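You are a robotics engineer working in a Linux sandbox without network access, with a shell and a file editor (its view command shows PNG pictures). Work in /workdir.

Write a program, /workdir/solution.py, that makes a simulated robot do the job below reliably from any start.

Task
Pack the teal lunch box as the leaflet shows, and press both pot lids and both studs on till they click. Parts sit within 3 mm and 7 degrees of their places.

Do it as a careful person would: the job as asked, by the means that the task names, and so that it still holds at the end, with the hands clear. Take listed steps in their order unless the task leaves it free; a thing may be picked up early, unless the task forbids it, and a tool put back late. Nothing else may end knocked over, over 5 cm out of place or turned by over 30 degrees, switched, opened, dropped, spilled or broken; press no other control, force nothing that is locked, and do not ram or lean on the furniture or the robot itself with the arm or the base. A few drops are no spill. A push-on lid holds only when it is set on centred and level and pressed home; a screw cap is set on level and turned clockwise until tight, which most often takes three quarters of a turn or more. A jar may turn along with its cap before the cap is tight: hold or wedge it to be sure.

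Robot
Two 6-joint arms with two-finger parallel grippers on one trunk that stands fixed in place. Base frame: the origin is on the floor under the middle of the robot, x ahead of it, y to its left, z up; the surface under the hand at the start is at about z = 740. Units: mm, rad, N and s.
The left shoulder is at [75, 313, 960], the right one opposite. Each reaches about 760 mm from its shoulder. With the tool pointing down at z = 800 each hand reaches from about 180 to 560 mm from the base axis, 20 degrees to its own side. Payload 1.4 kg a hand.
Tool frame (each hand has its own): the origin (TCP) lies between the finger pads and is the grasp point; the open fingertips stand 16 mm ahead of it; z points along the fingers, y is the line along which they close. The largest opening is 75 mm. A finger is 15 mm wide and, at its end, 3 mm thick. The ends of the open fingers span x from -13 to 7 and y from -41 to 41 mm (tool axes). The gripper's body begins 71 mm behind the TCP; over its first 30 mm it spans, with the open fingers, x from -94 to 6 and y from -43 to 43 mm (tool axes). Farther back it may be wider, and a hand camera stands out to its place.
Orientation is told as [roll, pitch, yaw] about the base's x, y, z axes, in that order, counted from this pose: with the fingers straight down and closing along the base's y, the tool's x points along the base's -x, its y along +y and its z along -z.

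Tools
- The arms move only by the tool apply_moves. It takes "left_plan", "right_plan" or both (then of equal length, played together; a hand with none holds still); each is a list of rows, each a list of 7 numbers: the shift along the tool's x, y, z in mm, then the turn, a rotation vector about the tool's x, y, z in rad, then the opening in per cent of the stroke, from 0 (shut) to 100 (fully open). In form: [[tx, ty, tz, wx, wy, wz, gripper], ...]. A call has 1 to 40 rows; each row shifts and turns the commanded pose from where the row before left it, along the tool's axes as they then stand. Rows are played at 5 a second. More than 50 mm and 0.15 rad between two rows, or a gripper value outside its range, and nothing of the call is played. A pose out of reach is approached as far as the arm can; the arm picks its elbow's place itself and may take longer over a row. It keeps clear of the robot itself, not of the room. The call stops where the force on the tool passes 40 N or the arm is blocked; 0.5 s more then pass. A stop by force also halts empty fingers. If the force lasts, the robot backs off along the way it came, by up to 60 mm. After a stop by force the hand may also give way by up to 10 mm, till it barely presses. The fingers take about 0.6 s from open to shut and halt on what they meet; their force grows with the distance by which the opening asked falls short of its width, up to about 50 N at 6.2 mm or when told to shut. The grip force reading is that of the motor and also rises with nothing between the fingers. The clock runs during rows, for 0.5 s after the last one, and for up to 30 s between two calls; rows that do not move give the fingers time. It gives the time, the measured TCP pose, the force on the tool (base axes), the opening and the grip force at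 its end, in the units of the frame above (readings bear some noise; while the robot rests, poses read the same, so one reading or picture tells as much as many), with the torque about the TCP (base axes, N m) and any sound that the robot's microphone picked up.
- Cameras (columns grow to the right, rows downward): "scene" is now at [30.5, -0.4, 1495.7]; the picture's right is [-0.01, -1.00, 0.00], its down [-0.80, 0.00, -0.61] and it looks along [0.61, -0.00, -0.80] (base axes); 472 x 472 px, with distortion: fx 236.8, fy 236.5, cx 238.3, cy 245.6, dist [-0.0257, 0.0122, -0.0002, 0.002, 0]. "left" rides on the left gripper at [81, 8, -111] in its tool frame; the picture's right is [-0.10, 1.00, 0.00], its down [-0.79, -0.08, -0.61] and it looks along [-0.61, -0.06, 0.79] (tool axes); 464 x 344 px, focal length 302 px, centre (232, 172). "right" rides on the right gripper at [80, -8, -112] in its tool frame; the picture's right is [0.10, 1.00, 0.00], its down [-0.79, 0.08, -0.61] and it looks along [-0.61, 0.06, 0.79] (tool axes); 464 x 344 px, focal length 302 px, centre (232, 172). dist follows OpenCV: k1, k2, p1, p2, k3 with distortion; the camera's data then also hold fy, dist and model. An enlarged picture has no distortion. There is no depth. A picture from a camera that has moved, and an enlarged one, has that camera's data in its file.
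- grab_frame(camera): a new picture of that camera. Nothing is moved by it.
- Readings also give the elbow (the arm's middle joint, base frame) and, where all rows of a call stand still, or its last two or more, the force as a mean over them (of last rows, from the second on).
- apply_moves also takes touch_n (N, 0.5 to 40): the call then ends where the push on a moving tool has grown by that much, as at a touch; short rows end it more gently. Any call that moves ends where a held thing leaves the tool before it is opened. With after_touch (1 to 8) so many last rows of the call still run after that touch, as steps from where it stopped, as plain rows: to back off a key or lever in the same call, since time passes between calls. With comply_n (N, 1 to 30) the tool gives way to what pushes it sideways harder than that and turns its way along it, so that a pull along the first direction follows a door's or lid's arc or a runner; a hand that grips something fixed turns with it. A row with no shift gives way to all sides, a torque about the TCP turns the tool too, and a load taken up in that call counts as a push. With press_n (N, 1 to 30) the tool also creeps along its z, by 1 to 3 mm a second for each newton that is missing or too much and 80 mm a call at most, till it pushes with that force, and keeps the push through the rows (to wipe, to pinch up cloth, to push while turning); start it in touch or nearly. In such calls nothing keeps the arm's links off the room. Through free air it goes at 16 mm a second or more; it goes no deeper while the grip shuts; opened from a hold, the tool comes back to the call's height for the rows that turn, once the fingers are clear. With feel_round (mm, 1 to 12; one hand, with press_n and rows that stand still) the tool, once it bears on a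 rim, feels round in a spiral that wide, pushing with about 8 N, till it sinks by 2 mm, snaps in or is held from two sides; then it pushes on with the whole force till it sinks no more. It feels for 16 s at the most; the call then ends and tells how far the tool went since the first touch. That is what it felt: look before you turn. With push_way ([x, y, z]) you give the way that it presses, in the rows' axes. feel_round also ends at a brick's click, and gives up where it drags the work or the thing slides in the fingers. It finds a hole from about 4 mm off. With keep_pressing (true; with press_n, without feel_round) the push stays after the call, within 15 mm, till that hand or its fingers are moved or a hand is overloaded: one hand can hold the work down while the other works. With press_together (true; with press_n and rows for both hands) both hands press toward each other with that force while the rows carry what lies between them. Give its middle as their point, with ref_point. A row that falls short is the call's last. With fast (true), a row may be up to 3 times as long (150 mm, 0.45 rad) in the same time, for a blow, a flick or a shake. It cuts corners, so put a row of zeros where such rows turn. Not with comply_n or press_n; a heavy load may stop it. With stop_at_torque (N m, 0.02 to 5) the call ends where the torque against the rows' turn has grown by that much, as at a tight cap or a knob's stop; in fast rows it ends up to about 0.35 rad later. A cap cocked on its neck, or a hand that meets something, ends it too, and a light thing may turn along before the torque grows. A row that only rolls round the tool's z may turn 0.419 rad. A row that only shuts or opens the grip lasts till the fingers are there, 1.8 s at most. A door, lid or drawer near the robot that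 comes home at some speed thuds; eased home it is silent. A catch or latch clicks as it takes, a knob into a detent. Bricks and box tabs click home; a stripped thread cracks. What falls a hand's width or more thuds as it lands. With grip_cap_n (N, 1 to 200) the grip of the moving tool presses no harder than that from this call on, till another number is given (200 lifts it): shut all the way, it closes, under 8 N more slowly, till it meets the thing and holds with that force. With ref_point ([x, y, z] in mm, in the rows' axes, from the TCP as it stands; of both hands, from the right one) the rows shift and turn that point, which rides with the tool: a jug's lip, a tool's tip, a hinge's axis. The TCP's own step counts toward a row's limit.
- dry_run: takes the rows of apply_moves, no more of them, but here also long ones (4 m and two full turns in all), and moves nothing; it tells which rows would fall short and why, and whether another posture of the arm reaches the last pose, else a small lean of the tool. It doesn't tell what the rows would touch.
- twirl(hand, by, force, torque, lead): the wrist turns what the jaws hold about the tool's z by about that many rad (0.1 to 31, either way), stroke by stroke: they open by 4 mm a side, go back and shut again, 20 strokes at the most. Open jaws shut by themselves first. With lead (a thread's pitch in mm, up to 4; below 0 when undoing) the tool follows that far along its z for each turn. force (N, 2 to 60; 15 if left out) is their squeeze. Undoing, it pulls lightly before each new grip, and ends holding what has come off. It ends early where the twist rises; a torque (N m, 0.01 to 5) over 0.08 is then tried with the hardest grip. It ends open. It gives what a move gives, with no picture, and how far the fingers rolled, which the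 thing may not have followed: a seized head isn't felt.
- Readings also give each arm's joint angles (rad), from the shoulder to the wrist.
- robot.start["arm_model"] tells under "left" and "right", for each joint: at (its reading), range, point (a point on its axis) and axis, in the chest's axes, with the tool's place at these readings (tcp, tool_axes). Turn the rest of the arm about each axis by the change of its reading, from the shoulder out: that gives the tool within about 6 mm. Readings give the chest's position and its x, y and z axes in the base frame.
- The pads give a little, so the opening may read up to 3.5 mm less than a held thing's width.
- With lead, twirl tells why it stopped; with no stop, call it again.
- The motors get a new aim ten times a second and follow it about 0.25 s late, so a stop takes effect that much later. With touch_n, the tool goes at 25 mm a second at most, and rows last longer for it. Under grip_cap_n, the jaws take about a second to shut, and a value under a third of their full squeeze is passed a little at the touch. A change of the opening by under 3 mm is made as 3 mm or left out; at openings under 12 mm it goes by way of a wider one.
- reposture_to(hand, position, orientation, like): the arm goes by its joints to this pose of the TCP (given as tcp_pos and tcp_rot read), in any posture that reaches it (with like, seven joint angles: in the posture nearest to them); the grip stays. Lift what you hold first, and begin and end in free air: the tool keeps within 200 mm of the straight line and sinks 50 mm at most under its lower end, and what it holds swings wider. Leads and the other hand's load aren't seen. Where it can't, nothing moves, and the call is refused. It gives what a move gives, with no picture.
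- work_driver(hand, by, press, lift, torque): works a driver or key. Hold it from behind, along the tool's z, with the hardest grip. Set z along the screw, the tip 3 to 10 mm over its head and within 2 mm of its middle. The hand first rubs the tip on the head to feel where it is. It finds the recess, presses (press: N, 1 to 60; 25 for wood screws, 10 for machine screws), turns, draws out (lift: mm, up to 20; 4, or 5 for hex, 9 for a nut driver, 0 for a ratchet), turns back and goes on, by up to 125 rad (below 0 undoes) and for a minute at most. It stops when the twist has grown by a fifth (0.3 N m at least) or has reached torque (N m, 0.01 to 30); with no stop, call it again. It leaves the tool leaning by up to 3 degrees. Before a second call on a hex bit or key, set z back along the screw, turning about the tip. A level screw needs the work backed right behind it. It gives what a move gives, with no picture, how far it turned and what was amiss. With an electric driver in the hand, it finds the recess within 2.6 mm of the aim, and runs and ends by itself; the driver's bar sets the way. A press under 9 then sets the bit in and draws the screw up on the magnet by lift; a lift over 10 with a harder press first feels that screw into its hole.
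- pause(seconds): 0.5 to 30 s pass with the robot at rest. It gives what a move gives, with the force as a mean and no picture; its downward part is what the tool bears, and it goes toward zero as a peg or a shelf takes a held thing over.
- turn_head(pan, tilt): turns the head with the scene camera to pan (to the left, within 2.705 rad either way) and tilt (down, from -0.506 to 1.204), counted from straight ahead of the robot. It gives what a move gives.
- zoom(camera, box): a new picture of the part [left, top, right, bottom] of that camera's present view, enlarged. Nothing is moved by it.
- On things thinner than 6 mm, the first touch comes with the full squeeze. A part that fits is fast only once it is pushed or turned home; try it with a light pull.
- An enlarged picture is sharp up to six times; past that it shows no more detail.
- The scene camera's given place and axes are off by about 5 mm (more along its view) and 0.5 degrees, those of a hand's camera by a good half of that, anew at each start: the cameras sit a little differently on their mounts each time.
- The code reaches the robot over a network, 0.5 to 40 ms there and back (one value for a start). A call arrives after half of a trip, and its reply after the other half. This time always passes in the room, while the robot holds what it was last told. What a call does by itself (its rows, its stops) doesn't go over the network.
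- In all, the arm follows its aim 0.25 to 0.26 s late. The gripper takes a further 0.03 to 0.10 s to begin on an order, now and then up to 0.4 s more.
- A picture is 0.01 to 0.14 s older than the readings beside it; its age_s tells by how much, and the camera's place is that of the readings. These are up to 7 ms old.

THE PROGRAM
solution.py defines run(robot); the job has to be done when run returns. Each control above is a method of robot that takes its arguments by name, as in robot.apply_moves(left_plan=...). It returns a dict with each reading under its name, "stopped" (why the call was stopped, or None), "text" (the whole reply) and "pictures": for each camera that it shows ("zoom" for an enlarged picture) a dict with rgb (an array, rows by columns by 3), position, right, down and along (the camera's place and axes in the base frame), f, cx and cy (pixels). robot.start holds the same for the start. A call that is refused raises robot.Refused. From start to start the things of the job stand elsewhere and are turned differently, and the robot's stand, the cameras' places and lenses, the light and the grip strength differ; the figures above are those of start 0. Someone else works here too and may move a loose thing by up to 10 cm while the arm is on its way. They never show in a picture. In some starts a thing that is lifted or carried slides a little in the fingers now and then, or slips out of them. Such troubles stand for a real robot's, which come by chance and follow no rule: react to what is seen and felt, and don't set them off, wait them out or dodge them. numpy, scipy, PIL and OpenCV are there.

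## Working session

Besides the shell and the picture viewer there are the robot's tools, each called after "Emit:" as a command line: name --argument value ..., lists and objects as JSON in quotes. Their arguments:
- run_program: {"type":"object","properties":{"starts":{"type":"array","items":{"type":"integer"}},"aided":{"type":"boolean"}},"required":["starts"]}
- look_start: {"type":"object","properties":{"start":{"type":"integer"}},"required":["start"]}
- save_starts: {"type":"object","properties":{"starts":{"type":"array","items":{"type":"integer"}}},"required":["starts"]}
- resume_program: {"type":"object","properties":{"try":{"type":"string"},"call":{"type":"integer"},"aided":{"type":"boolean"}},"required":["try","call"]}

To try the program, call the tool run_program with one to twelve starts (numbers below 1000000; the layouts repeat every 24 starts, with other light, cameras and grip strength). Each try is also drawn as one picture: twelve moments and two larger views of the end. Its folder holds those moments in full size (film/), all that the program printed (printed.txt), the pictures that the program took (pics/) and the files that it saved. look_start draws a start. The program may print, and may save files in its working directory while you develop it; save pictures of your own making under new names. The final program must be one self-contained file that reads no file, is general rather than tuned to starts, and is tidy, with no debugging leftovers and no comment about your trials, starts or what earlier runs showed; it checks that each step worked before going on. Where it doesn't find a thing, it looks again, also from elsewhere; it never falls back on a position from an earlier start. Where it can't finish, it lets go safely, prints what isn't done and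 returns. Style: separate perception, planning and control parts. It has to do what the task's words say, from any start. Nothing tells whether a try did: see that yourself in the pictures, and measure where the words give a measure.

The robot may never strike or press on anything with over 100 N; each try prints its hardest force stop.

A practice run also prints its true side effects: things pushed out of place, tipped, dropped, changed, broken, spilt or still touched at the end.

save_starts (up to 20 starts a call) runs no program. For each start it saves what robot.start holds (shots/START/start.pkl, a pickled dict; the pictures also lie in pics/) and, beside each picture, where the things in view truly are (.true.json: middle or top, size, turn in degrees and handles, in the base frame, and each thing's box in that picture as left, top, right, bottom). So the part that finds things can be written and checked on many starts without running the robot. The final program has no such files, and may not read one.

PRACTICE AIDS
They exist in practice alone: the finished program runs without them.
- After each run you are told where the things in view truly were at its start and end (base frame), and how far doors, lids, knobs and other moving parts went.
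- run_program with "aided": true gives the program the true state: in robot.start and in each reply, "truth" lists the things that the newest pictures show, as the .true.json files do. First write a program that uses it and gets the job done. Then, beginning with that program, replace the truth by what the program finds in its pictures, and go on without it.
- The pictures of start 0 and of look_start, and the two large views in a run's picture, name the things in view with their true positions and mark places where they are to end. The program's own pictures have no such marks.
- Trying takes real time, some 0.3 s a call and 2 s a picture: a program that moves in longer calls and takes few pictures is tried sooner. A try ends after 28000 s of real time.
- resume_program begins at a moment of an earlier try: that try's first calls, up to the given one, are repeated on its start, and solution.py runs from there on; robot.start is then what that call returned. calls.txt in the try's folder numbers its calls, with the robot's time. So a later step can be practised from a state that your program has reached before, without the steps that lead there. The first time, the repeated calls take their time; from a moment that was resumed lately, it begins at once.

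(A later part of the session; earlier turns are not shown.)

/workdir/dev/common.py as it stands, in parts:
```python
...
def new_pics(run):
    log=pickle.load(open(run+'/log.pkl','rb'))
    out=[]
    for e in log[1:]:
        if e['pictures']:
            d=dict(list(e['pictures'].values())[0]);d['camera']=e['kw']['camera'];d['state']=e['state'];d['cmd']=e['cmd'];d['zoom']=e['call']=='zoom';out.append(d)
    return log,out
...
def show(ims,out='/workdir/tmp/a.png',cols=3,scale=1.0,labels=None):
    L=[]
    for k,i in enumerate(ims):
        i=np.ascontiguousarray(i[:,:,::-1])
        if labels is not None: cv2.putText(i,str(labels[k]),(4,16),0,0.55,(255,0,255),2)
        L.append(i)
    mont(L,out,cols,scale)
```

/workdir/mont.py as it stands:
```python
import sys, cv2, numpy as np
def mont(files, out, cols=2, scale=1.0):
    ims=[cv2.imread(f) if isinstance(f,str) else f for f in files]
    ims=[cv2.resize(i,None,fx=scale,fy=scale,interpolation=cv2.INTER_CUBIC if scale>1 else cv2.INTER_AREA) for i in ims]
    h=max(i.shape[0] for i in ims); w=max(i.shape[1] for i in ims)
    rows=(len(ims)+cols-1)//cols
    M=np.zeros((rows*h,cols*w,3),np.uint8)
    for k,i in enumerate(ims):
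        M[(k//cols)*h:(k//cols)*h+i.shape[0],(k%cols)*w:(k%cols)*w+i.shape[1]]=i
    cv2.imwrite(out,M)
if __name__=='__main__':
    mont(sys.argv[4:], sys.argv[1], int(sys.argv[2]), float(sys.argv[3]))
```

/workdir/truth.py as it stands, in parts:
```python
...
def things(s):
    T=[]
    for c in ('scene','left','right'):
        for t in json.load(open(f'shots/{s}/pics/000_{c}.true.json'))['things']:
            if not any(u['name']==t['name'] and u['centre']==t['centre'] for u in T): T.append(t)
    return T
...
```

```bash
cd /workdir; cat src/_head.py src/a_geom.py src/b_kin.py; cat dev/common.py dev/base1.py
```

```text
import itertools
from dataclasses import dataclass, field

import cv2
import numpy as np
from scipy.optimize import least_squares
from scipy.spatial import ConvexHull
from scipy.spatial.transform import Rotation


# ----------------------------------------------------------------------------------------------
# Geometry
# ----------------------------------------------------------------------------------------------

EX, EY, EZ = np.eye(3)
DOWN = np.diag([-1.0, 1.0, -1.0])  # tool axes with the fingers down, closing along the base's y


def unit(v):
    return np.asarray(v, float) / (np.linalg.norm(v, axis=-1, keepdims=True) + 1e-12)


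def turn(vector):
    return cv2.Rodrigues(np.asarray(vector, float))[0]


def turn_vector(R):
    return Rotation.from_matrix(R).as_rotvec()


def turn_onto(a, b):
    """The smallest rotation that takes the direction a to b."""
    axis = np.cross(a, b)
    return turn(unit(axis) * np.arctan2(np.linalg.norm(axis), np.dot(a, b)))


def pose(R=np.eye(3), p=(0, 0, 0)):
    T = np.eye(4)
    T[:3, :3], T[:3, 3] = R, p
    return T


def shift(x, y, z):
    return pose(p=(x, y, z))


def spin(axis, degrees):
    return pose(turn(axis * np.radians(degrees)))


def inverse(T):
    return pose(T[:3, :3].T, -T[:3, :3].T @ T[:3, 3])


def apply(T, points):
    return np.asarray(points, float) @ T[:3, :3].T + T[:3, 3]


def nudged(T, step):
    """T shifted by step[:3] and turned about its own origin by step[3:], in the outer axes."""
    return pose(turn(step[3:]) @ T[:3, :3], T[:3, 3] + step[:3])


def difference(T, origin):
    """The step that nudges origin onto T."""
    return np.r_[T[:3, 3] - origin[:3, 3], turn_vector(T[:3, :3] @ origin[:3, :3].T)]


def raised(T, height):
    return shift(0, 0, height) @ T


def gap(A, B):
    """Distance (mm) and angle (degrees) between two poses."""
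    step = difference(A, B)
    return np.linalg.norm(step[:3]), np.degrees(np.linalg.norm(step[3:]))


def between(A, B, share):
    return nudged(A, difference(B, A) * share)


def heading(T):
    return np.degrees(np.arctan2(T[1, 0], T[0, 0]))


def ring(radius, z, count=48, centre=(0, 0)):
    angle = np.arange(count) * 2 * np.pi / count
    return np.c_[centre[0] + radius * np.cos(angle), centre[1] + radius * np.sin(angle), np.full(count, float(z))]


def rectangle(xs, ys, z, corner=0.0):
    """Outline of a level rectangle with rounded corners."""
    points = []
    for k, (x, y) in enumerate([(xs[1] - corner, ys[1] - corner), (xs[0] + corner, ys[1] - corner),
                                (xs[0] + corner, ys[0] + corner), (xs[1] - corner, ys[0] + corner)]):
        for angle in (k + np.linspace(0, 1, 5 if corner else 1)) * np.pi / 2:
            points.append((x + corner * np.cos(angle), y + corner * np.sin(angle), z))
    return np.array(points, float)


def layers(zs, edge):
    """Heights and insets of the slices through a prism whose top and bottom edges are rounded."""
    angles = np.linspace(0, np.pi / 2, 4) if edge else [0.0]
    return [(z + way * edge * (1 - np.sin(a)), edge * (1 - np.cos(a))) for z, way in zip(zs, (1, -1)) for a in angles]


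def block(xs, ys, zs, edge=0.0, corner=0.0):
    corner = max(corner, edge)
    return np.vstack([rectangle((xs[0] + d, xs[1] - d), (ys[0] + d, ys[1] - d), z, corner - d)
                      for z, d in layers(zs, edge)])


def cylinder(radius, zs, edge=0.0, centre=(0, 0), count=48):
    return np.vstack([ring(radius - d, z, count, centre) for z, d in layers(zs, edge)])


def both(size):
    return -size / 2, size / 2


class Solid:
    """A convex body, as the planes that bound it."""

    def __init__(self, corners):
        self.corners = np.asarray(corners, float)
        planes = ConvexHull(self.corners).equations
        _, first = np.unique(planes.round(3) + 0.0, axis=0, return_index=True)
        self.normals, self.offsets = planes[first, :3], planes[first, 3]
        self.centre = (self.corners.min(0) + self.corners.max(0)) / 2
        self.radius = np.linalg.norm(self.corners - self.centre, axis=1).max()

    def distance(self, points):
        """Distance of the points from the body, never overstated; negative inside."""
        return (points @ self.normals.T + self.offsets).max(axis=-1)

    def hides(self, eye, points, margin):
        """Which points the body, grown by margin, hides from the eye."""
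        start = self.normals @ eye + self.offsets - margin
        slope = (points - eye) @ self.normals.T
        slope = np.where(np.abs(slope) < 1e-9, 1e-9, slope)
        share = -start / slope
        enter = np.where(slope < 0, share, 0.0).max(axis=1)
        leave = np.where(slope > 0, share, 1.0).min(axis=1)
        return (enter < leave) & (enter < 1.0)


# ----------------------------------------------------------------------------------------------
# Arm kinematics
# ----------------------------------------------------------------------------------------------

HANDS = ("left", "right")


class Kinematics:
    """Closed-form kinematics of one arm. Joints: azimuth, shoulder, elbow, wrist pitch, wrist swing, roll."""

    SHOULDER_OFFSET, UPPER_ARM, WRIST = 20.0, 264.0, 74.0
    FOREARM, FOREARM_BEND = np.hypot(245.0, 60.0), np.arctan2(60.0, 245.0)
    TOOL = np.array([44.0, 0.0, 166.3])  # the TCP, seen from where the last two axes cross
    LOW = np.array([-2.58, -1.53, 0.04, -1.53, -1.53, -2.059])
    HIGH = np.array([2.58, 2.05, 3.05, 1.53, 1.53, 2.059])

    def __init__(self, hand):
        self.base = np.array([60.0, 300.0 if hand == "left" else -300.0, 960.0])

    def chain(self, q):
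        """Tool pose, and a point on and the direction of each joint's axis."""
        R = turn(EZ * q[0])
        shoulder = self.base + R[:, 0] * self.SHOULDER_OFFSET
        elbow = shoulder + R @ turn(EY * q[1])[:, 2] * self.UPPER_ARM
        wrist = elbow + R @ turn(EY * (q[1] + q[2] - self.FOREARM_BEND))[:, 2] * self.FOREARM
        link = R @ turn(EY * (q[1] + q[2] + q[3]))
        cross = wrist + link[:, 2] * self.WRIST
        tool = link @ turn(EX * q[4]) @ turn(EZ * q[5])
        points = np.array([self.base, shoulder, elbow, wrist, cross, cross])
        axes = np.array([EZ, R[:, 1], R[:, 1], R[:, 1], link[:, 0], tool[:, 2]])
        return pose(tool, cross + tool @ self.TOOL), points, axes

    def joints(self, T):
        """Joint angles for tool poses (..., 4, 4), and how much of the arm's stretch is left (mm)."""
        R = T[..., :3, :3]
        cross = T[..., :3, 3] - R @ self.TOOL - self.base
        azimuth = np.arctan2(cross[..., 1], cross[..., 0])
        out = np.stack([np.cos(azimuth), np.sin(azimuth), 0 * azimuth], -1)
        side = np.stack([-np.sin(azimuth), np.cos(azimuth), 0 * azimuth], -1)
        x, y, z = R[..., 0], R[..., 1], R[..., 2]
        pitch = np.arctan2((z * out).sum(-1), z[..., 2]) % (2 * np.pi)
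        swing = -np.arcsin(np.clip((z * side).sum(-1), -1, 1))
        roll = np.arctan2((x * side).sum(-1), (y * side).sum(-1))
        r = (cross * out).sum(-1) - self.SHOULDER_OFFSET - self.WRIST * np.sin(pitch)
        h = cross[..., 2] - self.WRIST * np.cos(pitch)
        span = np.hypot(r, h)
        a, b = self.UPPER_ARM, self.FOREARM
        bend = np.arccos(np.clip((span ** 2 - a * a - b * b) / (2 * a * b), -1, 1))
        shoulder = np.arctan2(r, h) - np.arctan2(b * np.sin(bend), a + b * np.cos(bend))
        elbow = bend + self.FOREARM_BEND
        return np.stack([azimuth, shoulder, elbow, pitch - shoulder - elbow, swing, roll], -1), a + b - span

    def ease(self, T):
        """Above 0 where the arm reaches the poses; 1 or more where it is well inside all its limits."""
        q, stretch = self.joints(T)
        room = np.minimum(q - self.LOW, self.HIGH - q).min(-1)
        return np.minimum((stretch - 8.0) / 30.0, (room - 0.08) / 0.2)


import sys,glob,json,pickle,os
sys.path.insert(0,'/workdir')
def load_src(*names,g=None):
    g=g if g is not None else {}
    for n in ('_head',)+names:
        f=f'/workdir/src/{n}.py'
        exec(compile(open(f).read(),f,'exec'),g)
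    return g
import cv2, numpy as np
np.set_printoptions(precision=2,suppress=True,linewidth=220)
def old_pics(run):
    log=pickle.load(open(run+'/log.pkl','rb'))
    fs=sorted(f for f in glob.glob(run+'/pics/*.png') if not os.path.basename(f).startswith('000'))
    E=[e for e in log[1:] if e['pictures']]
    assert len(E)==len(fs),(len(E),len(fs))
    out=[]
    for e,f in zip(E,fs):
        d=dict(list(e['pictures'].values())[0]);d['rgb']=cv2.imread(f)[:,:,::-1].copy();d['camera']=e['kw']['camera'];d['state']=e['state'];d['file']=f;d['cmd']=e['cmd'];d['zoom']=e['call']=='zoom'
        out.append(d)
    return log,out
def new_pics(run):
    log=pickle.load(open(run+'/log.pkl','rb'))
    out=[]
    for e in log[1:]:
        if e['pictures']:
            d=dict(list(e['pictures'].values())[0]);d['camera']=e['kw']['camera'];d['state']=e['state'];d['cmd']=e['cmd'];d['zoom']=e['call']=='zoom';out.append(d)
    return log,out
from mont import mont
def show(ims,out='/workdir/tmp/a.png',cols=3,scale=1.0,labels=None):
    L=[]
    for k,i in enumerate(ims):
        i=np.ascontiguousarray(i[:,:,::-1])
        if labels is not None: cv2.putText(i,str(labels[k]),(4,16),0,0.55,(255,0,255),2)
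        L.append(i)
    mont(L,out,cols,scale)
import numpy as np, pickle, time
from scipy.spatial.transform import Rotation as Rot
DOWN=np.diag([-1.,1.,-1.])
def pose(R,p):
    T=np.eye(4);T[:3,:3]=R;T[:3,3]=p;return T
def inv(T):
    return pose(T[:3,:3].T,-T[:3,:3].T@T[:3,3])
def rv(v): return Rot.from_rotvec(v).as_matrix()
def read_pose(r,h):
    return pose(Rot.from_euler('xyz',r[h+'_tcp_rot']).as_matrix()@DOWN, r[h+'_tcp_pos'])
def tool(p,yaw=0,lean=0,side=0):
    d=np.radians
    return pose(rv([0,0,d(yaw)])@rv([0,-d(lean),0])@rv([d(side),0,0])@DOWN,p)
class R0:
    def __init__(s,robot):
        s.robot=robot;s.last=robot.start;s.n=0;s.log=[]
        s.cmd={h:read_pose(robot.start,h) for h in('left','right')};s.grip={'left':100,'right':100}
        s.keep('start',robot.start,{})
    def keep(s,name,r,kw):
        d={k:v for k,v in r.items() if k!='pictures'}
        d['pictures']={k:{a:b for a,b in v.items() } for k,v in r.get('pictures',{}).items()}
        d['call']=name;d['n']=s.n;d['kw']=kw;d['cmd']=dict(s.cmd)
        if 'left_tcp_pos' in r: s.last=r
        d['state']={k:v for k,v in s.last.items() if k not in('pictures','text','truth','arm_model')}
        s.log.append(d)
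    def call(s,name,**kw):
        r=getattr(s.robot,name)(**kw);s.n+=1;s.keep(name,r,kw);return r
    def rows(s,h,T,step=45,grip=None,n=None):
        A=s.cmd[h];w=Rot.from_matrix(A[:3,:3].T@T[:3,:3]).as_rotvec();d=T[:3,3]-A[:3,3]
        n=n or max(1,int(np.ceil(max(np.linalg.norm(d)/step,np.linalg.norm(w)/0.14))))
        if grip is not None: s.grip[h]=grip
        out=[];P=A
        for i in range(1,n+1):
            Q=pose(A[:3,:3]@rv(w*i/n),A[:3,3]+d*i/n);D=inv(P)@Q
            out.append([*map(float,D[:3,3]),*map(float,w/n),float(s.grip[h])]);P=Q
        s.cmd[h]=T
        return out
    def move(s,h,T,step=45,grip=None,still=0,**kw):
        rows=s.rows(h,T,step,grip)+[[0,0,0,0,0,0,s.grip[h]]]*still
        r=s.call('apply_moves',**{h+'_plan':rows},**kw)
        if r['stopped']: print('STOP',r['stopped']);s.cmd[h]=read_pose(r,h)
        return r
    def save(s): pickle.dump(s.log,open('log.pkl','wb'))
```

```bash
cd /workdir; cat dev/vis0.py dev/boxfit2.py dev/kinfit3.py truth.py mont.py; tail -60 solution.py
```

```text
from common import *
load_src('a_geom',g=globals())
from scipy.ndimage import gaussian_filter1d
class View:
    def __init__(s,p):
        s.rgb=p['rgb'].astype(np.float32);s.f,s.cx,s.cy=p['f'],p['cx'],p['cy'];s.p=p
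        R=np.array([p['right'],p['down'],p['along']]).T;u,_,vt=np.linalg.svd(R)
        s.T=pose(u@vt,p['position']);s.T0=s.T.copy();s.h,s.w=s.rgb.shape[:2]
    def pix(s,c): return c[...,:2]/c[...,2:]*s.f+[s.cx,s.cy]
def hsv(c):
    sh=c.shape;o=cv2.cvtColor(np.ascontiguousarray(c.reshape(-1,1,3)/255,np.float32),cv2.COLOR_RGB2HSV).reshape(sh);return o[...,0],o[...,1],o[...,2]
def win(x,lo,hi,soft): return np.clip((x-lo)/soft+1,0,1)*np.clip((hi-x)/soft+1,0,1)
def member(name,c):
    h,s,v=hsv(c)
    if name=='teal': return win(h,165,195,10)*win(s,.35,1,.15)
    if name=='lime': return win(h,65,100,8)*win(s,.55,1,.15)
    if name=='blue': return win(h,200,222,8)*win(s,.45,1,.15)
    if name=='white': return win(s,0,.17,.08)*win(v,.4,1,.1)
    if name=='wood': return win(h,25,42,4)*win(s,.55,.9,.08)
    if name=='black': return win(s*v,0,.11,.04)*win(v,0,.36,.08)
def sample(view,M,V,spacing=6):
    c=apply(M,V)
    if (c[:,2]<20).any(): return None
    uv=view.pix(c);idx=cv2.convexHull(uv.astype(np.float32),returnPoints=False).ravel()
    if len(idx)<3: return None
    j=np.roll(idx,-1);d=uv[j]-uv[idx];L=np.linalg.norm(d,axis=1);cum=np.r_[0,np.cumsum(L)]
    t=np.arange(spacing/2,cum[-1],spacing);k=np.searchsorted(cum,t,side='right')-1;a=(t-cum[k])/L[k]
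    za,zb=c[idx[k],2],c[j[k],2];sh=a*za/(a*za+(1-a)*zb)
    n=np.c_[d[k,1],-d[k,0]]/L[k,None];p=uv[idx[k]]+a[:,None]*d[k]
    n*=np.sign(np.sum(n*(p-uv[idx].mean(0)),1))[:,None]
    return idx[k],j[k],sh,p,n
def measure(view,p,n,rule,reach,off=(1.5,3.0)):
    m=int(off[1]*2)+1;t=np.arange(-int(reach*2)-m,int(reach*2)+m+1)*.5;tan=n[:,::-1]*[1,-1]
    prof=0
    for k in(-1.5,0,1.5):
        q=(p[:,None]+k*tan[:,None]+t[None,:,None]*n[:,None]-PIXOFF).astype(np.float32)
        prof=prof+cv2.remap(view.rgb,q[...,0],q[...,1],cv2.INTER_LINEAR,borderMode=cv2.BORDER_REPLICATE)/3
    g=gaussian_filter1d(prof,1.4,axis=1,order=1)*2
    ks=range(int(off[0]*2),int(off[1]*2)+1)
    ins=np.mean([np.roll(prof,k,1) for k in ks],0);out=np.mean([np.roll(prof,-k,1) for k in ks],0)
    ax=unit(out-ins);cls,kind=rule
    G=np.linalg.norm(g,axis=2)
    if cls=='black':
        S=win(ins.max(2)/(out.max(2)+1),0,.62,.15)*win(ins.max(2)/255,0,.45,.1)*win(np.ptp(ins,axis=2)/255,0,.16,.05)*(1-member('black',out))
    elif kind=='sil':
        S=member(cls,ins)*(1-member(cls,out))
        if cls!='black': S=S*(1-member('black',out))
    else:
        S=member(cls,ins)*member(cls,out);G=np.maximum(g[...,1]*(-1 if kind=='bright' else 1),0)
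    pk=(G>=np.roll(G,1,1))&(G>np.roll(G,-1,1));pk[:,:m]=pk[:,-m:]=False
    sc=pk*S*np.minimum(G,12)*np.exp(-.5*(t/(reach*.7))**2)
    b=sc.argmax(1);r=np.arange(len(b));b=np.clip(b,1,len(t)-2)
    a0,a1,a2=G[r,b-1],G[r,b],G[r,b+1]
    d=t[b]+.25*(a0-a2)/np.minimum(a0-2*a1+a2,-1e-6)
    ok=(sc[r,b]>1.0)&(S[r,b]>.4)
    return d,ok
PIXOFF=0.5
def visible(view,M,P,solids,margin=-0.35):
    eye=inverse(M)[:3,3];hid=np.zeros(len(P),bool)
    for s in solids: hid|=s.hides(eye,P,margin)
    return ~hid
def observe(view,M,outl,solids,reach,spacing=6):
    O=[]
    z=view.f/301.5
    for k,(V,rule) in enumerate(outl):
        s=sample(view,M,V,spacing)
        if s is None: continue
        i,j,sh,p,n=s;P=V[i]*(1-sh[:,None])+V[j]*sh[:,None]
        ok=(p[:,0]>4)&(p[:,0]<view.w-4)&(p[:,1]>4)&(p[:,1]<view.h-4)
        if not ok.any(): continue
        c=apply(M,P)
        if rule[1]=='sil':
            o=c+np.c_[n,np.zeros(len(n))]*c[:,2:]/view.f*3;far=apply(inverse(M),o*3)
            ok&=visible(view,M,far,solids,0)
        else: ok&=visible(view,M,P+[0,0,.3],solids)
        if not ok.any(): continue
        d,good=measure(view,p[ok],n[ok],rule,reach)
        w=np.flatnonzero(ok)[good]
        O.append((k,i[w],j[w],sh[w],p[w]+d[good,None]*n[w],n[w],p[ok]))
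    return O
def resid(view,M,outl,O):
    R=[]
    for k,i,j,sh,q,n,_ in O:
        V=outl[k][0];P=V[i]*(1-sh[:,None])+V[j]*sh[:,None]
        R.append(np.sum((view.pix(apply(M,P))-q)*n,1))
    return np.concatenate(R) if R else np.zeros(0)
def draw(view,M,outl,O,scale=2):
    im=cv2.resize(view.p['rgb'],None,fx=scale,fy=scale,interpolation=cv2.INTER_CUBIC)
    for o in O:
        r=resid(view,M,outl,[o])
        for p in o[6]: cv2.circle(im,tuple(int(x) for x in p*scale),1,(255,255,0),-1)
        for q,e in zip(o[4],r): cv2.circle(im,tuple(int(x) for x in q*scale),1,(255,0,255) if abs(e)<1 else (255,0,0),-1)
    return im
def fitpose(view,M,outl,solids,reaches=(20,12,6,3,2),prior=(10,.08),pivot=None):
    M0=M.copy()
    for reach in reaches:
        O=observe(view,M,outl if reach<8*max(1,view.f/600) else [o if o[1][1]=='sil' else (o[0][:1],o[1]) for o in outl],solids,reach)
        ol=outl
        def mk(x): return nudged(M,x*[1,1,1,.01,.01,.01])
        def f(x):
            d=difference(mk(x),M0);return np.r_[resid(view,mk(x),ol,O),d[:3]/prior[0],d[3:]/prior[1]]
        M=mk(least_squares(f,np.zeros(6),loss='cauchy',f_scale=max(.5,reach/5)).x)
    return M,O
from boxfit import *
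import vis0
Vs=pickle.load(open('/workdir/tmp/boxviews.pkl','rb'))
par.update(pickle.load(open("/workdir/tmp/boxviews2.pkl","rb"))[1])
free=[k for k in par if k not in('W',)]
for it,reach in enumerate((2,2,2,2)):
    outl,sol=model(par);sol=[Solid(s) for s in sol]
    alts=[model({**par,k:par[k]+.05})[0] for k in free]
    H=np.eye(len(free)+1)*.5;g=np.zeros(len(free)+1);allr=[];offs=[]
    for v in Vs:
        z=max(1,v.f/500)
        if v.parent is v: v.M,O=fitpose(v,v.M,outl,sol,(reach*z,))
        else:
            v.M=v.parent.M;O=observe(v,v.M,outl,sol,reach*z*1.3)
        r=resid(v,v.M,outl,O);v.O=O
        if len(r)<20: continue
        Jp=np.array([(resid(v,nudged(v.M,e*1e-4),outl,O)-r)/1e-4 for e in np.eye(6)]).T
        if v.parent is not v:
            N=np.vstack([o[5] for o in O]);offs.append(np.r_[v.f,np.linalg.lstsq(N[abs(r)<2*z],r[abs(r)<2*z],rcond=None)[0]])
        J=np.array([(resid(v,v.M,a,O)-r)/.05 for a in alts]+[np.concatenate([np.full(len(o[1]),1.*(outl[o[0]][1][1]!='dark')-.0)*2-1*0 if 0 else np.full(len(o[1]),1. if outl[o[0]][1][1]=='bright' else (-1. if outl[o[0]][1][1]=='dark' else 0.)) for o in O])]).T
        w=1/(1+(r/(.4*z))**2)/z
        Jp=Jp*np.sqrt(w)[:,None];J=J*np.sqrt(w)[:,None];rw=r*np.sqrt(w)
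        A=np.linalg.inv(Jp.T@Jp+np.diag([1,1,1,1e4,1e4,1e4])*(1e-3 if v.parent is v else 30));C=J.T@Jp
        H+=J.T@J-C@A@C.T;g+=J.T@rw-C@A@Jp.T@rw;allr.append(abs(r)/z)
    d=-np.linalg.solve(H,g)
    for k,x in zip(free,d): par[k]=par[k]+x
    print(it,np.median(np.concatenate(allr)).round(3),'bias',d[-1].round(2))
print({k:round(float(x),2) for k,x in par.items()});print(np.array(offs).T)
pickle.dump((Vs,par),open('/workdir/tmp/boxviews2.pkl','wb'))
show([draw(v,v.M,outl,v.O,1.5) for v in (Vs[0],Vs[5],Vs[13],[u for u in Vs if u.name[0]=='006_start0' and u.name[1]==15][0])],cols=2)
from boxfit import *
load_src('a_geom','b_kin',g=globals())
Vs,par=pickle.load(open('/workdir/tmp/boxviews2.pkl','rb'))
def rp(r,h): return pose(Rotation.from_euler('xyz',r[h+'_tcp_rot']).as_matrix()@DOWN, r[h+'_tcp_pos'])
K=Kinematics('left')
outl,sol=model(par);sol=[Solid(s) for s in sol]
def torques(q):
    T,P,A=K.chain(q)
    ms=[((P[1]+P[2])/2,1.3,1),((P[2]+P[3])/2,1.0,2),((P[3]+P[4])/2,.45,3),(P[4]+T[:3,2]*10,.4,4),(apply(T,[-40,0,-95]),.6,5)]
    return np.array([sum(A[j]@np.cross(p-P[j],-EZ*m*9.81e-3) for p,m,l in ms if l>=j) for j in range(6)])
S=np.array([1,1,1,.01,.01,.01])
for run in('005_start0','005_start4','005_start7'):
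    V=[v for v in Vs if v.name[0]==run and v.name[2]=='left']
    Ts=[rp(v.p['state'],'left') for v in V];Q=[K.joints(T)[0] for T in Ts];tau=[torques(q) for q in Q]
    X0=inverse(Ts[0])@V[0].T0
    W=[]
    for v in V:
        r=resid(v,v.M,outl,v.O);J=np.array([(resid(v,nudged(v.M,e*1e-4),outl,v.O)-r)/1e-4 for e in np.eye(6)]).T
        w=1/(1+(r/.4)**2);C=np.linalg.inv((J*w[:,None]).T@J)*1.0**2+np.diag([.15]*3+[.0007]*3)**2
        W.append(np.linalg.cholesky(np.linalg.inv(C)).T)
    dq=[np.sign(Q[k]-Q[k-1]) if k else np.zeros(6) for k in range(len(Q))]
    for mode in(['off'],['off','grav'],['off','world'],['off','base'],['off','tool'],['off','gain'],['off','sg'],['off','back'],['off','base','grav'],['off','world','grav'],['off','world','grav','back']):
        def cam(x,k):
            p=dict(zip(mode,x[9:].reshape(-1,6)))
            q=Q[k]+p['off']*.01
            if 'grav' in p: q=q+p['grav']*tau[k]*[0,.002,.002,.01,.01,0]
            if 'sg' in p: q=q+p['sg']*np.tanh(tau[k]/.03)*.003
            if 'gain' in p: q=q+p['gain']*(Q[k]-Q[0])*.01
            if 'back' in p: q=q-p['back']*dq[k]*.003
            T=K.chain(q)[0]
            if 'world' in p: T=nudged(T,p['world']*S)
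            if 'base' in p: T=nudged(pose(p=K.base),p['base']*S*[3,3,3,1,1,1])@pose(p=-K.base)@T
            if 'tool' in p: T=T@nudged(np.eye(4),p['tool']*S)
            return T@X0@nudged(np.eye(4),x[:6]*S)
        def box(x): return nudged(V[0].B,np.array([x[6],x[7],0,0,0,x[8]*.01]))
        def f(x):
            return np.r_[np.concatenate([W[k]@difference(inverse(cam(x,k))@box(x),v.M) for k,v in enumerate(V)]),x[:3]/2,x[3:6]/.5,x[6:8]/.5,x[8]/.6,x[9:]/5]
        s=least_squares(f,np.zeros(9+6*len(mode)));x=s.x
        E=np.array([difference(box(x)@inverse(v.M)@inverse(X0),cam(x,k)@inverse(X0))*[1,1,1,57.3,57.3,57.3] for k,v in enumerate(V)])
        print(run[-1],'+'.join(mode).ljust(20),round(s.cost),np.sqrt((E**2).mean(0)),'he',x[:6].round(1),x[9:].round(1))
import json,sys,glob,pickle
def things(s):
    T=[]
    for c in ('scene','left','right'):
        for t in json.load(open(f'shots/{s}/pics/000_{c}.true.json'))['things']:
            if not any(u['name']==t['name'] and u['centre']==t['centre'] for u in T): T.append(t)
    return T
if __name__=='__main__':
  for s in sys.argv[1:]:
    st=pickle.load(open(f'shots/{s}/start.pkl','rb'))
    sc=st['pictures']['scene']
    print('==',s, 'L',st['left_tcp_pos'],'R',st['right_tcp_pos'],'cam',sc['position'],sc['f'],st['head pan, tilt'], st['chest position'])
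    print('  ', '; '.join(f"{t['name'].replace('lunch box ','').replace('ham ','').replace(' block','').replace(' chunk','').replace('press ','')} {[int(x) for x in t['centre']]} y{t['yaw']:.0f}"+(f" T{t['tilt']}" if t['tilt'] else '') for t in things(s)))
import sys, cv2, numpy as np
def mont(files, out, cols=2, scale=1.0):
    ims=[cv2.imread(f) if isinstance(f,str) else f for f in files]
    ims=[cv2.resize(i,None,fx=scale,fy=scale,interpolation=cv2.INTER_CUBIC if scale>1 else cv2.INTER_AREA) for i in ims]
    h=max(i.shape[0] for i in ims); w=max(i.shape[1] for i in ims)
    rows=(len(ims)+cols-1)//cols
    M=np.zeros((rows*h,cols*w,3),np.uint8)
    for k,i in enumerate(ims):
        M[(k//cols)*h:(k//cols)*h+i.shape[0],(k%cols)*w:(k%cols)*w+i.shape[1]]=i
    cv2.imwrite(out,M)
if __name__=='__main__':
    mont(sys.argv[4:], sys.argv[1], int(sys.argv[2]), float(sys.argv[3]))
        d['pictures']={k:{a:b for a,b in v.items() } for k,v in r.get('pictures',{}).items()}
        d['call']=name;d['n']=s.n;d['kw']=kw;d['cmd']=dict(s.cmd)
        if 'left_tcp_pos' in r: s.last=r
        d['state']={k:v for k,v in s.last.items() if k not in('pictures','text','truth','arm_model')}
        s.log.append(d)
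    def call(s,name,**kw):
        r=getattr(s.robot,name)(**kw);s.n+=1;s.keep(name,r,kw);return r
    def rows(s,h,T,step=45,grip=None,n=None):
        A=s.cmd[h];w=Rot.from_matrix(A[:3,:3].T@T[:3,:3]).as_rotvec();d=T[:3,3]-A[:3,3]
        n=n or max(1,int(np.ceil(max(np.linalg.norm(d)/step,np.linalg.norm(w)/0.14))))
        if grip is not None: s.grip[h]=grip
        out=[];P=A
        for i in range(1,n+1):
            Q=pose(A[:3,:3]@rv(w*i/n),A[:3,3]+d*i/n);D=inv(P)@Q
            out.append([*map(float,D[:3,3]),*map(float,w/n),float(s.grip[h])]);P=Q
        s.cmd[h]=T
        return out
    def move(s,h,T,step=45,grip=None,still=0,**kw):
        rows=s.rows(h,T,step,grip)+[[0,0,0,0,0,0,s.grip[h]]]*still
        r=s.call('apply_moves',**{h+'_plan':rows},**kw)
        if r['stopped']: print('STOP',r['stopped']);s.cmd[h]=read_pose(r,h)
        return r
    def save(s): pickle.dump(s.log,open('log.pkl','wb'))
def run(robot):
    R=R0(robot);sc=robot.start['pictures']['scene']
    PARK={h:tool([190,s*520,1020],s*35) for h,s in(('left',1),('right',-1))}
    def park():
        n=int(max(np.linalg.norm(R.cmd[h][:3,3]-PARK[h][:3,3])/45 for h in HANDS))+1
        n=max(n,int(max(gap(R.cmd[h],PARK[h])[1] for h in HANDS)/7.5)+1)
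        R.call('apply_moves',**{h+'_plan':R.rows(h,PARK[h],n=n) for h in HANDS})
    park()
    full=R.call('grab_frame',camera='scene')['pictures']['scene']
    C=np.array([full['right'],full['down'],full['along']])
    pts=np.array([[x,y,z] for x in(140,790) for y in(-620,720) for z in(740,790)])-full['position'];c=pts@C.T
    uv=c[:,:2]/c[:,2:]*full['f']+[full['cx'],full['cy']];lo,hi=np.maximum(uv.min(0),0),np.minimum(uv.max(0),472)
    size=472*full['f']/900;n=np.ceil((hi-lo-8)/(size-8)).astype(int)
    for v in np.linspace(lo[1],hi[1]-size,n[1]):
        for u in np.linspace(lo[0],hi[0]-size,n[0]):
            R.call('zoom',camera='scene',box=[int(u),int(v),int(u)+int(size),int(v)+int(size)])
    c=C@(np.array([800,np.mean([t['centre'][1] for t in robot.start['truth'] if t['name']=='teal lunch box']),860])-full['position']);u,v=c[:2]/c[2]*full['f']+[full['cx'],full['cy']]
    R.call('zoom',camera='scene',box=[int(u-size/2),int(v-size/2),int(u+size/2),int(v+size/2)])
    things=[]
    for e in R.log:
        for t in e.get('truth',[]):
            if not any(t['name']==u['name'] and np.linalg.norm(np.subtract(t['centre'],u['centre']))<5 for u in things): things.append(t)
    pickle.dump(things,open('things.pkl','wb'))
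    rng=np.random.default_rng(int(sc['f']*10));K={h:Kinematics(h) for h in HANDS}
    def view(h,p,back):
        for k in range(400):
            az=np.degrees(np.arctan2(*(p-K[h].base)[1::-1]));T=tool(p,az+rng.uniform(-100,100),rng.uniform(-30,10+k/8))
            T=raised(T,back)@shift(-back*.4,0,0)
            if K[h].ease(T)>.5 and apply(T,[95,0,-111])[2]>850 and apply(T,[95,0,-111])[0]>200:
                R.move(h,T,still=1);R.call('grab_frame',camera=h);return
    B=np.array([t['centre'] for t in things if t['name']=='teal lunch box'][0],float)
    for h,names in(('left',('ice pack','ham sandwich','cheese block','flapjack','cucumber chunk','red pot','yellow pot')),('right',('red pot lid','yellow pot lid','press stud','clear lunch box lid'))):
        R.move(h,tool([330,220 if h=='left' else -220,950]))
        view(h,B,120)
        for t in sorted([t for t in things if t['name'] in names],key=lambda t:abs(t['centre'][1])): view(h,np.array(t['centre'],float),85 if h=='left' else 95)
        park()
    R.save()
```

View /workdir/start0/pics/000_scene.png

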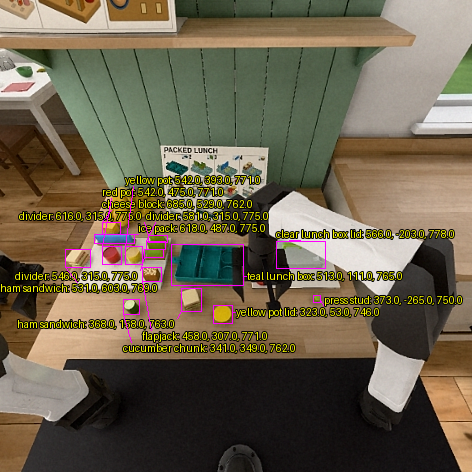

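```bash
cd /workdir/dev; cat > e1.py <<'E'
from common import *
ims=[]
for s in range(12):
    log,P=new_pics(f'/workdir/runs/008_start{s}')
    Z=[p for p in P if p['camera']=='scene' and p['zoom']]
    ims.append(Z[-1]['rgb'])
    print(s,len(P),len(Z),round(Z[0]['f']),round(P[0]['f']),np.round(P[0]['position']))
show(ims,cols=4,scale=1.0,labels=range(12))
E
python3 e1.py; python3 - <<'E'
import pickle
for t in pickle.load(open('/workdir/runs/008_start0/things.pkl','rb')): print(t)
E
```

```text
0 23 9 874 237 [  30.   -0. 1496.]
1 24 9 878 253 [  14.    1. 1479.]
2 26 13 875 197 [  18.   15. 1484.]
3 26 11 874 191 [  21.   -1. 1485.]
4 28 13 876 218 [  21.   14. 1486.]
5 23 9 875 252 [  18.    2. 1482.]
6 26 11 876 226 [  23.    8. 1487.]
7 23 11 881 196 [  20.   13. 1485.]
8 28 13 879 207 [  19.   14. 1485.]
9 25 9 878 249 [  21.   -0. 1485.]
10 24 9 878 246 [  28.    8. 1493.]
11 24 9 880 244 [  21.    0. 1486.]
{'name': 'teal lunch box', 'centre': [513.0, 111.0, 765.0], 'size': [270.0, 146.0, 50.0], 'yaw': -93.0, 'tilt': 0, 'foot_top_z': [740.0, 790.0]}
{'name': 'ice pack', 'centre': [618.0, 487.0, 775.0], 'size': [138.0, 15.0, 50.0], 'yaw': -90.0, 'tilt': 0, 'foot_top_z': [750.0, 800.0]}
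{'name': 'divider', 'centre': [546.0, 315.0, 775.0], 'size': [61.0, 3.0, 50.0], 'yaw': -90.0, 'tilt': 3, 'foot_top_z': [750.0, 800.0]}
{'name': 'divider', 'centre': [581.0, 315.0, 775.0], 'size': [61.0, 3.0, 50.0], 'yaw': -90.0, 'tilt': 3, 'foot_top_z': [750.0, 800.0]}
{'name': 'divider', 'centre': [616.0, 315.0, 775.0], 'size': [61.0, 3.0, 50.0], 'yaw': -90.0, 'tilt': 3, 'foot_top_z': [750.0, 800.0]}
{'name': 'ham sandwich', 'centre': [531.0, 603.0, 769.0], 'size': [52.0, 52.0, 46.0], 'yaw': 77.0, 'tilt': 12, 'foot_top_z': [740.0, 798.0]}
{'name': 'ham sandwich', 'centre': [368.0, 158.0, 763.0], 'size': [52.0, 52.0, 46.0], 'yaw': -69.0, 'tilt': 0, 'foot_top_z': [740.0, 786.0]}
{'name': 'cheese block', 'centre': [685.0, 529.0, 762.0], 'size': [48.0, 32.0, 44.0], 'yaw': 81.0, 'tilt': 0, 'foot_top_z': [740.0, 784.0]}
{'name': 'flapjack', 'centre': [458.0, 307.0, 771.0], 'size': [48.0, 32.0, 43.0], 'yaw': -90.0, 'tilt': 0, 'foot_top_z': [750.0, 793.0]}
{'name': 'cucumber chunk', 'centre': [341.0, 349.0, 762.0], 'size': [35.0, 35.0, 44.0], 'yaw': 36.0, 'tilt': 0, 'foot_top_z': [740.0, 784.0]}
{'name': 'red pot', 'centre': [542.0, 475.0, 771.0], 'size': [52.0, 52.0, 42.0], 'yaw': -90.0, 'tilt': 0, 'foot_top_z': [750.0, 792.0]}
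{'name': 'yellow pot', 'centre': [542.0, 393.0, 771.0], 'size': [52.0, 52.0, 42.0], 'yaw': -90.0, 'tilt': 0, 'foot_top_z': [750.0, 792.0]}
{'name': 'clear lunch box lid', 'centre': [566.0, -203.0, 778.0], 'size': [268.0, 146.0, 56.0], 'yaw': -90.0, 'tilt': 0, 'foot_top_z': [750.0, 806.0]}
{'name': 'red pot lid', 'centre': [452.0, -88.0, 756.0], 'size': [58.0, 58.0, 12.0], 'yaw': -90.0, 'tilt': 0, 'foot_top_z': [750.0, 762.0]}
{'name': 'yellow pot lid', 'centre': [323.0, 53.0, 746.0], 'size': [58.0, 58.0, 12.0], 'yaw': -1.0, 'tilt': 0, 'foot_top_z': [740.0, 752.0]}
{'name': 'press stud', 'centre': [373.0, -265.0, 750.0], 'size': [21.0, 21.0, 20.0], 'yaw': -69.0, 'tilt': 0, 'foot_top_z': [740.0, 760.0]}
```

View /workdir/tmp/a.png

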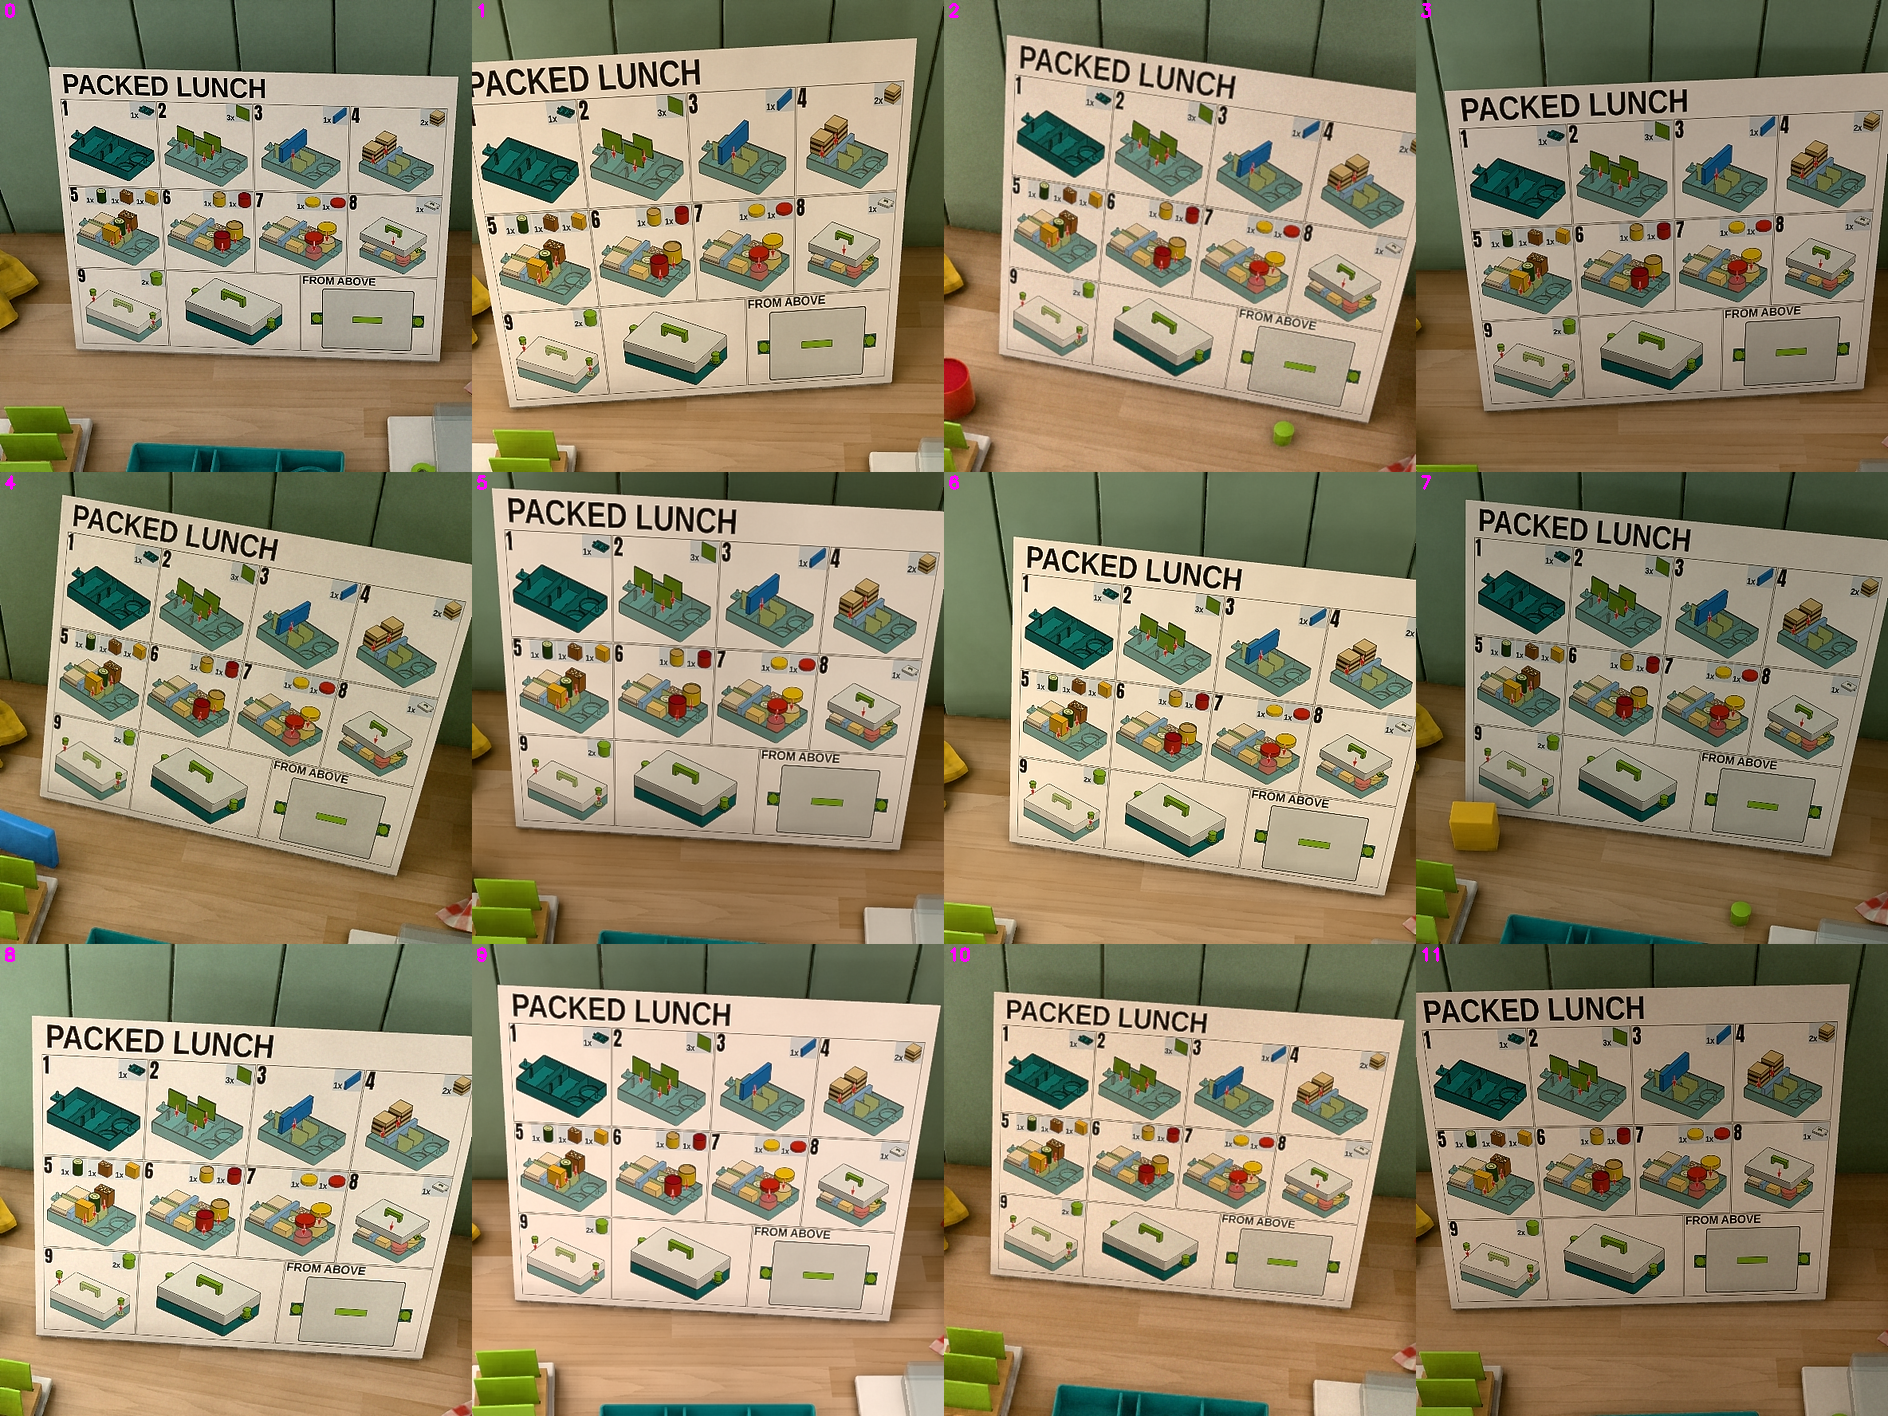

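```bash
cd /workdir/dev; cat > e2.py <<'E'
from common import *
import sys
def stitch(Z,f=880):
    p0=Z[0];R=np.array([p0['right'],p0['down'],p0['along']])
    lo=np.min([[-p['cx']/p['f'],-p['cy']/p['f']] for p in Z],0);hi=np.max([[(472-p['cx'])/p['f'],(472-p['cy'])/p['f']] for p in Z],0)
    W,H=((hi-lo)*f).astype(int);out=np.zeros((H,W,3),np.uint8)
    for p in Z:
        s=f/p['f'];M=np.array([[s,0,-p['cx']*s-lo[0]*f],[0,s,-p['cy']*s-lo[1]*f]])
        m=cv2.warpAffine(np.ones((472,472),np.uint8),M,(W,H),flags=cv2.INTER_NEAREST)>0
        out[m]=cv2.warpAffine(p['rgb'],M,(W,H),borderMode=cv2.BORDER_REPLICATE)[m]
    return out
if __name__=='__main__':
  ims=[]
  for s in map(int,sys.argv[1:]):
    log,P=new_pics(f'/workdir/runs/008_start{s}')
    Z=[p for p in P if p['camera']=='scene' and p['zoom']][:-1]
    print([(np.round(p['along'],3).tolist(),round(p['f']),round(p['cx']),round(p['cy'])) for p in Z[:3]])
    ims.append(stitch(Z));print(ims[-1].shape)
  show(ims,cols=1,scale=1.0,labels=sys.argv[1:])
E
python3 e2.py 0 5
```

```text
[([0.606, -0.003, -0.796], 874, 897, 159), ([0.606, -0.003, -0.796], 891, 469, 158), ([0.606, -0.003, -0.796], 895, 28, 158)]
(664, 1771, 3)
[([0.439, 0.014, -0.898], 875, 844, 383), ([0.439, 0.014, -0.898], 891, 448, 385), ([0.439, 0.014, -0.898], 895, 44, 385)]
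(680, 1667, 3)
```

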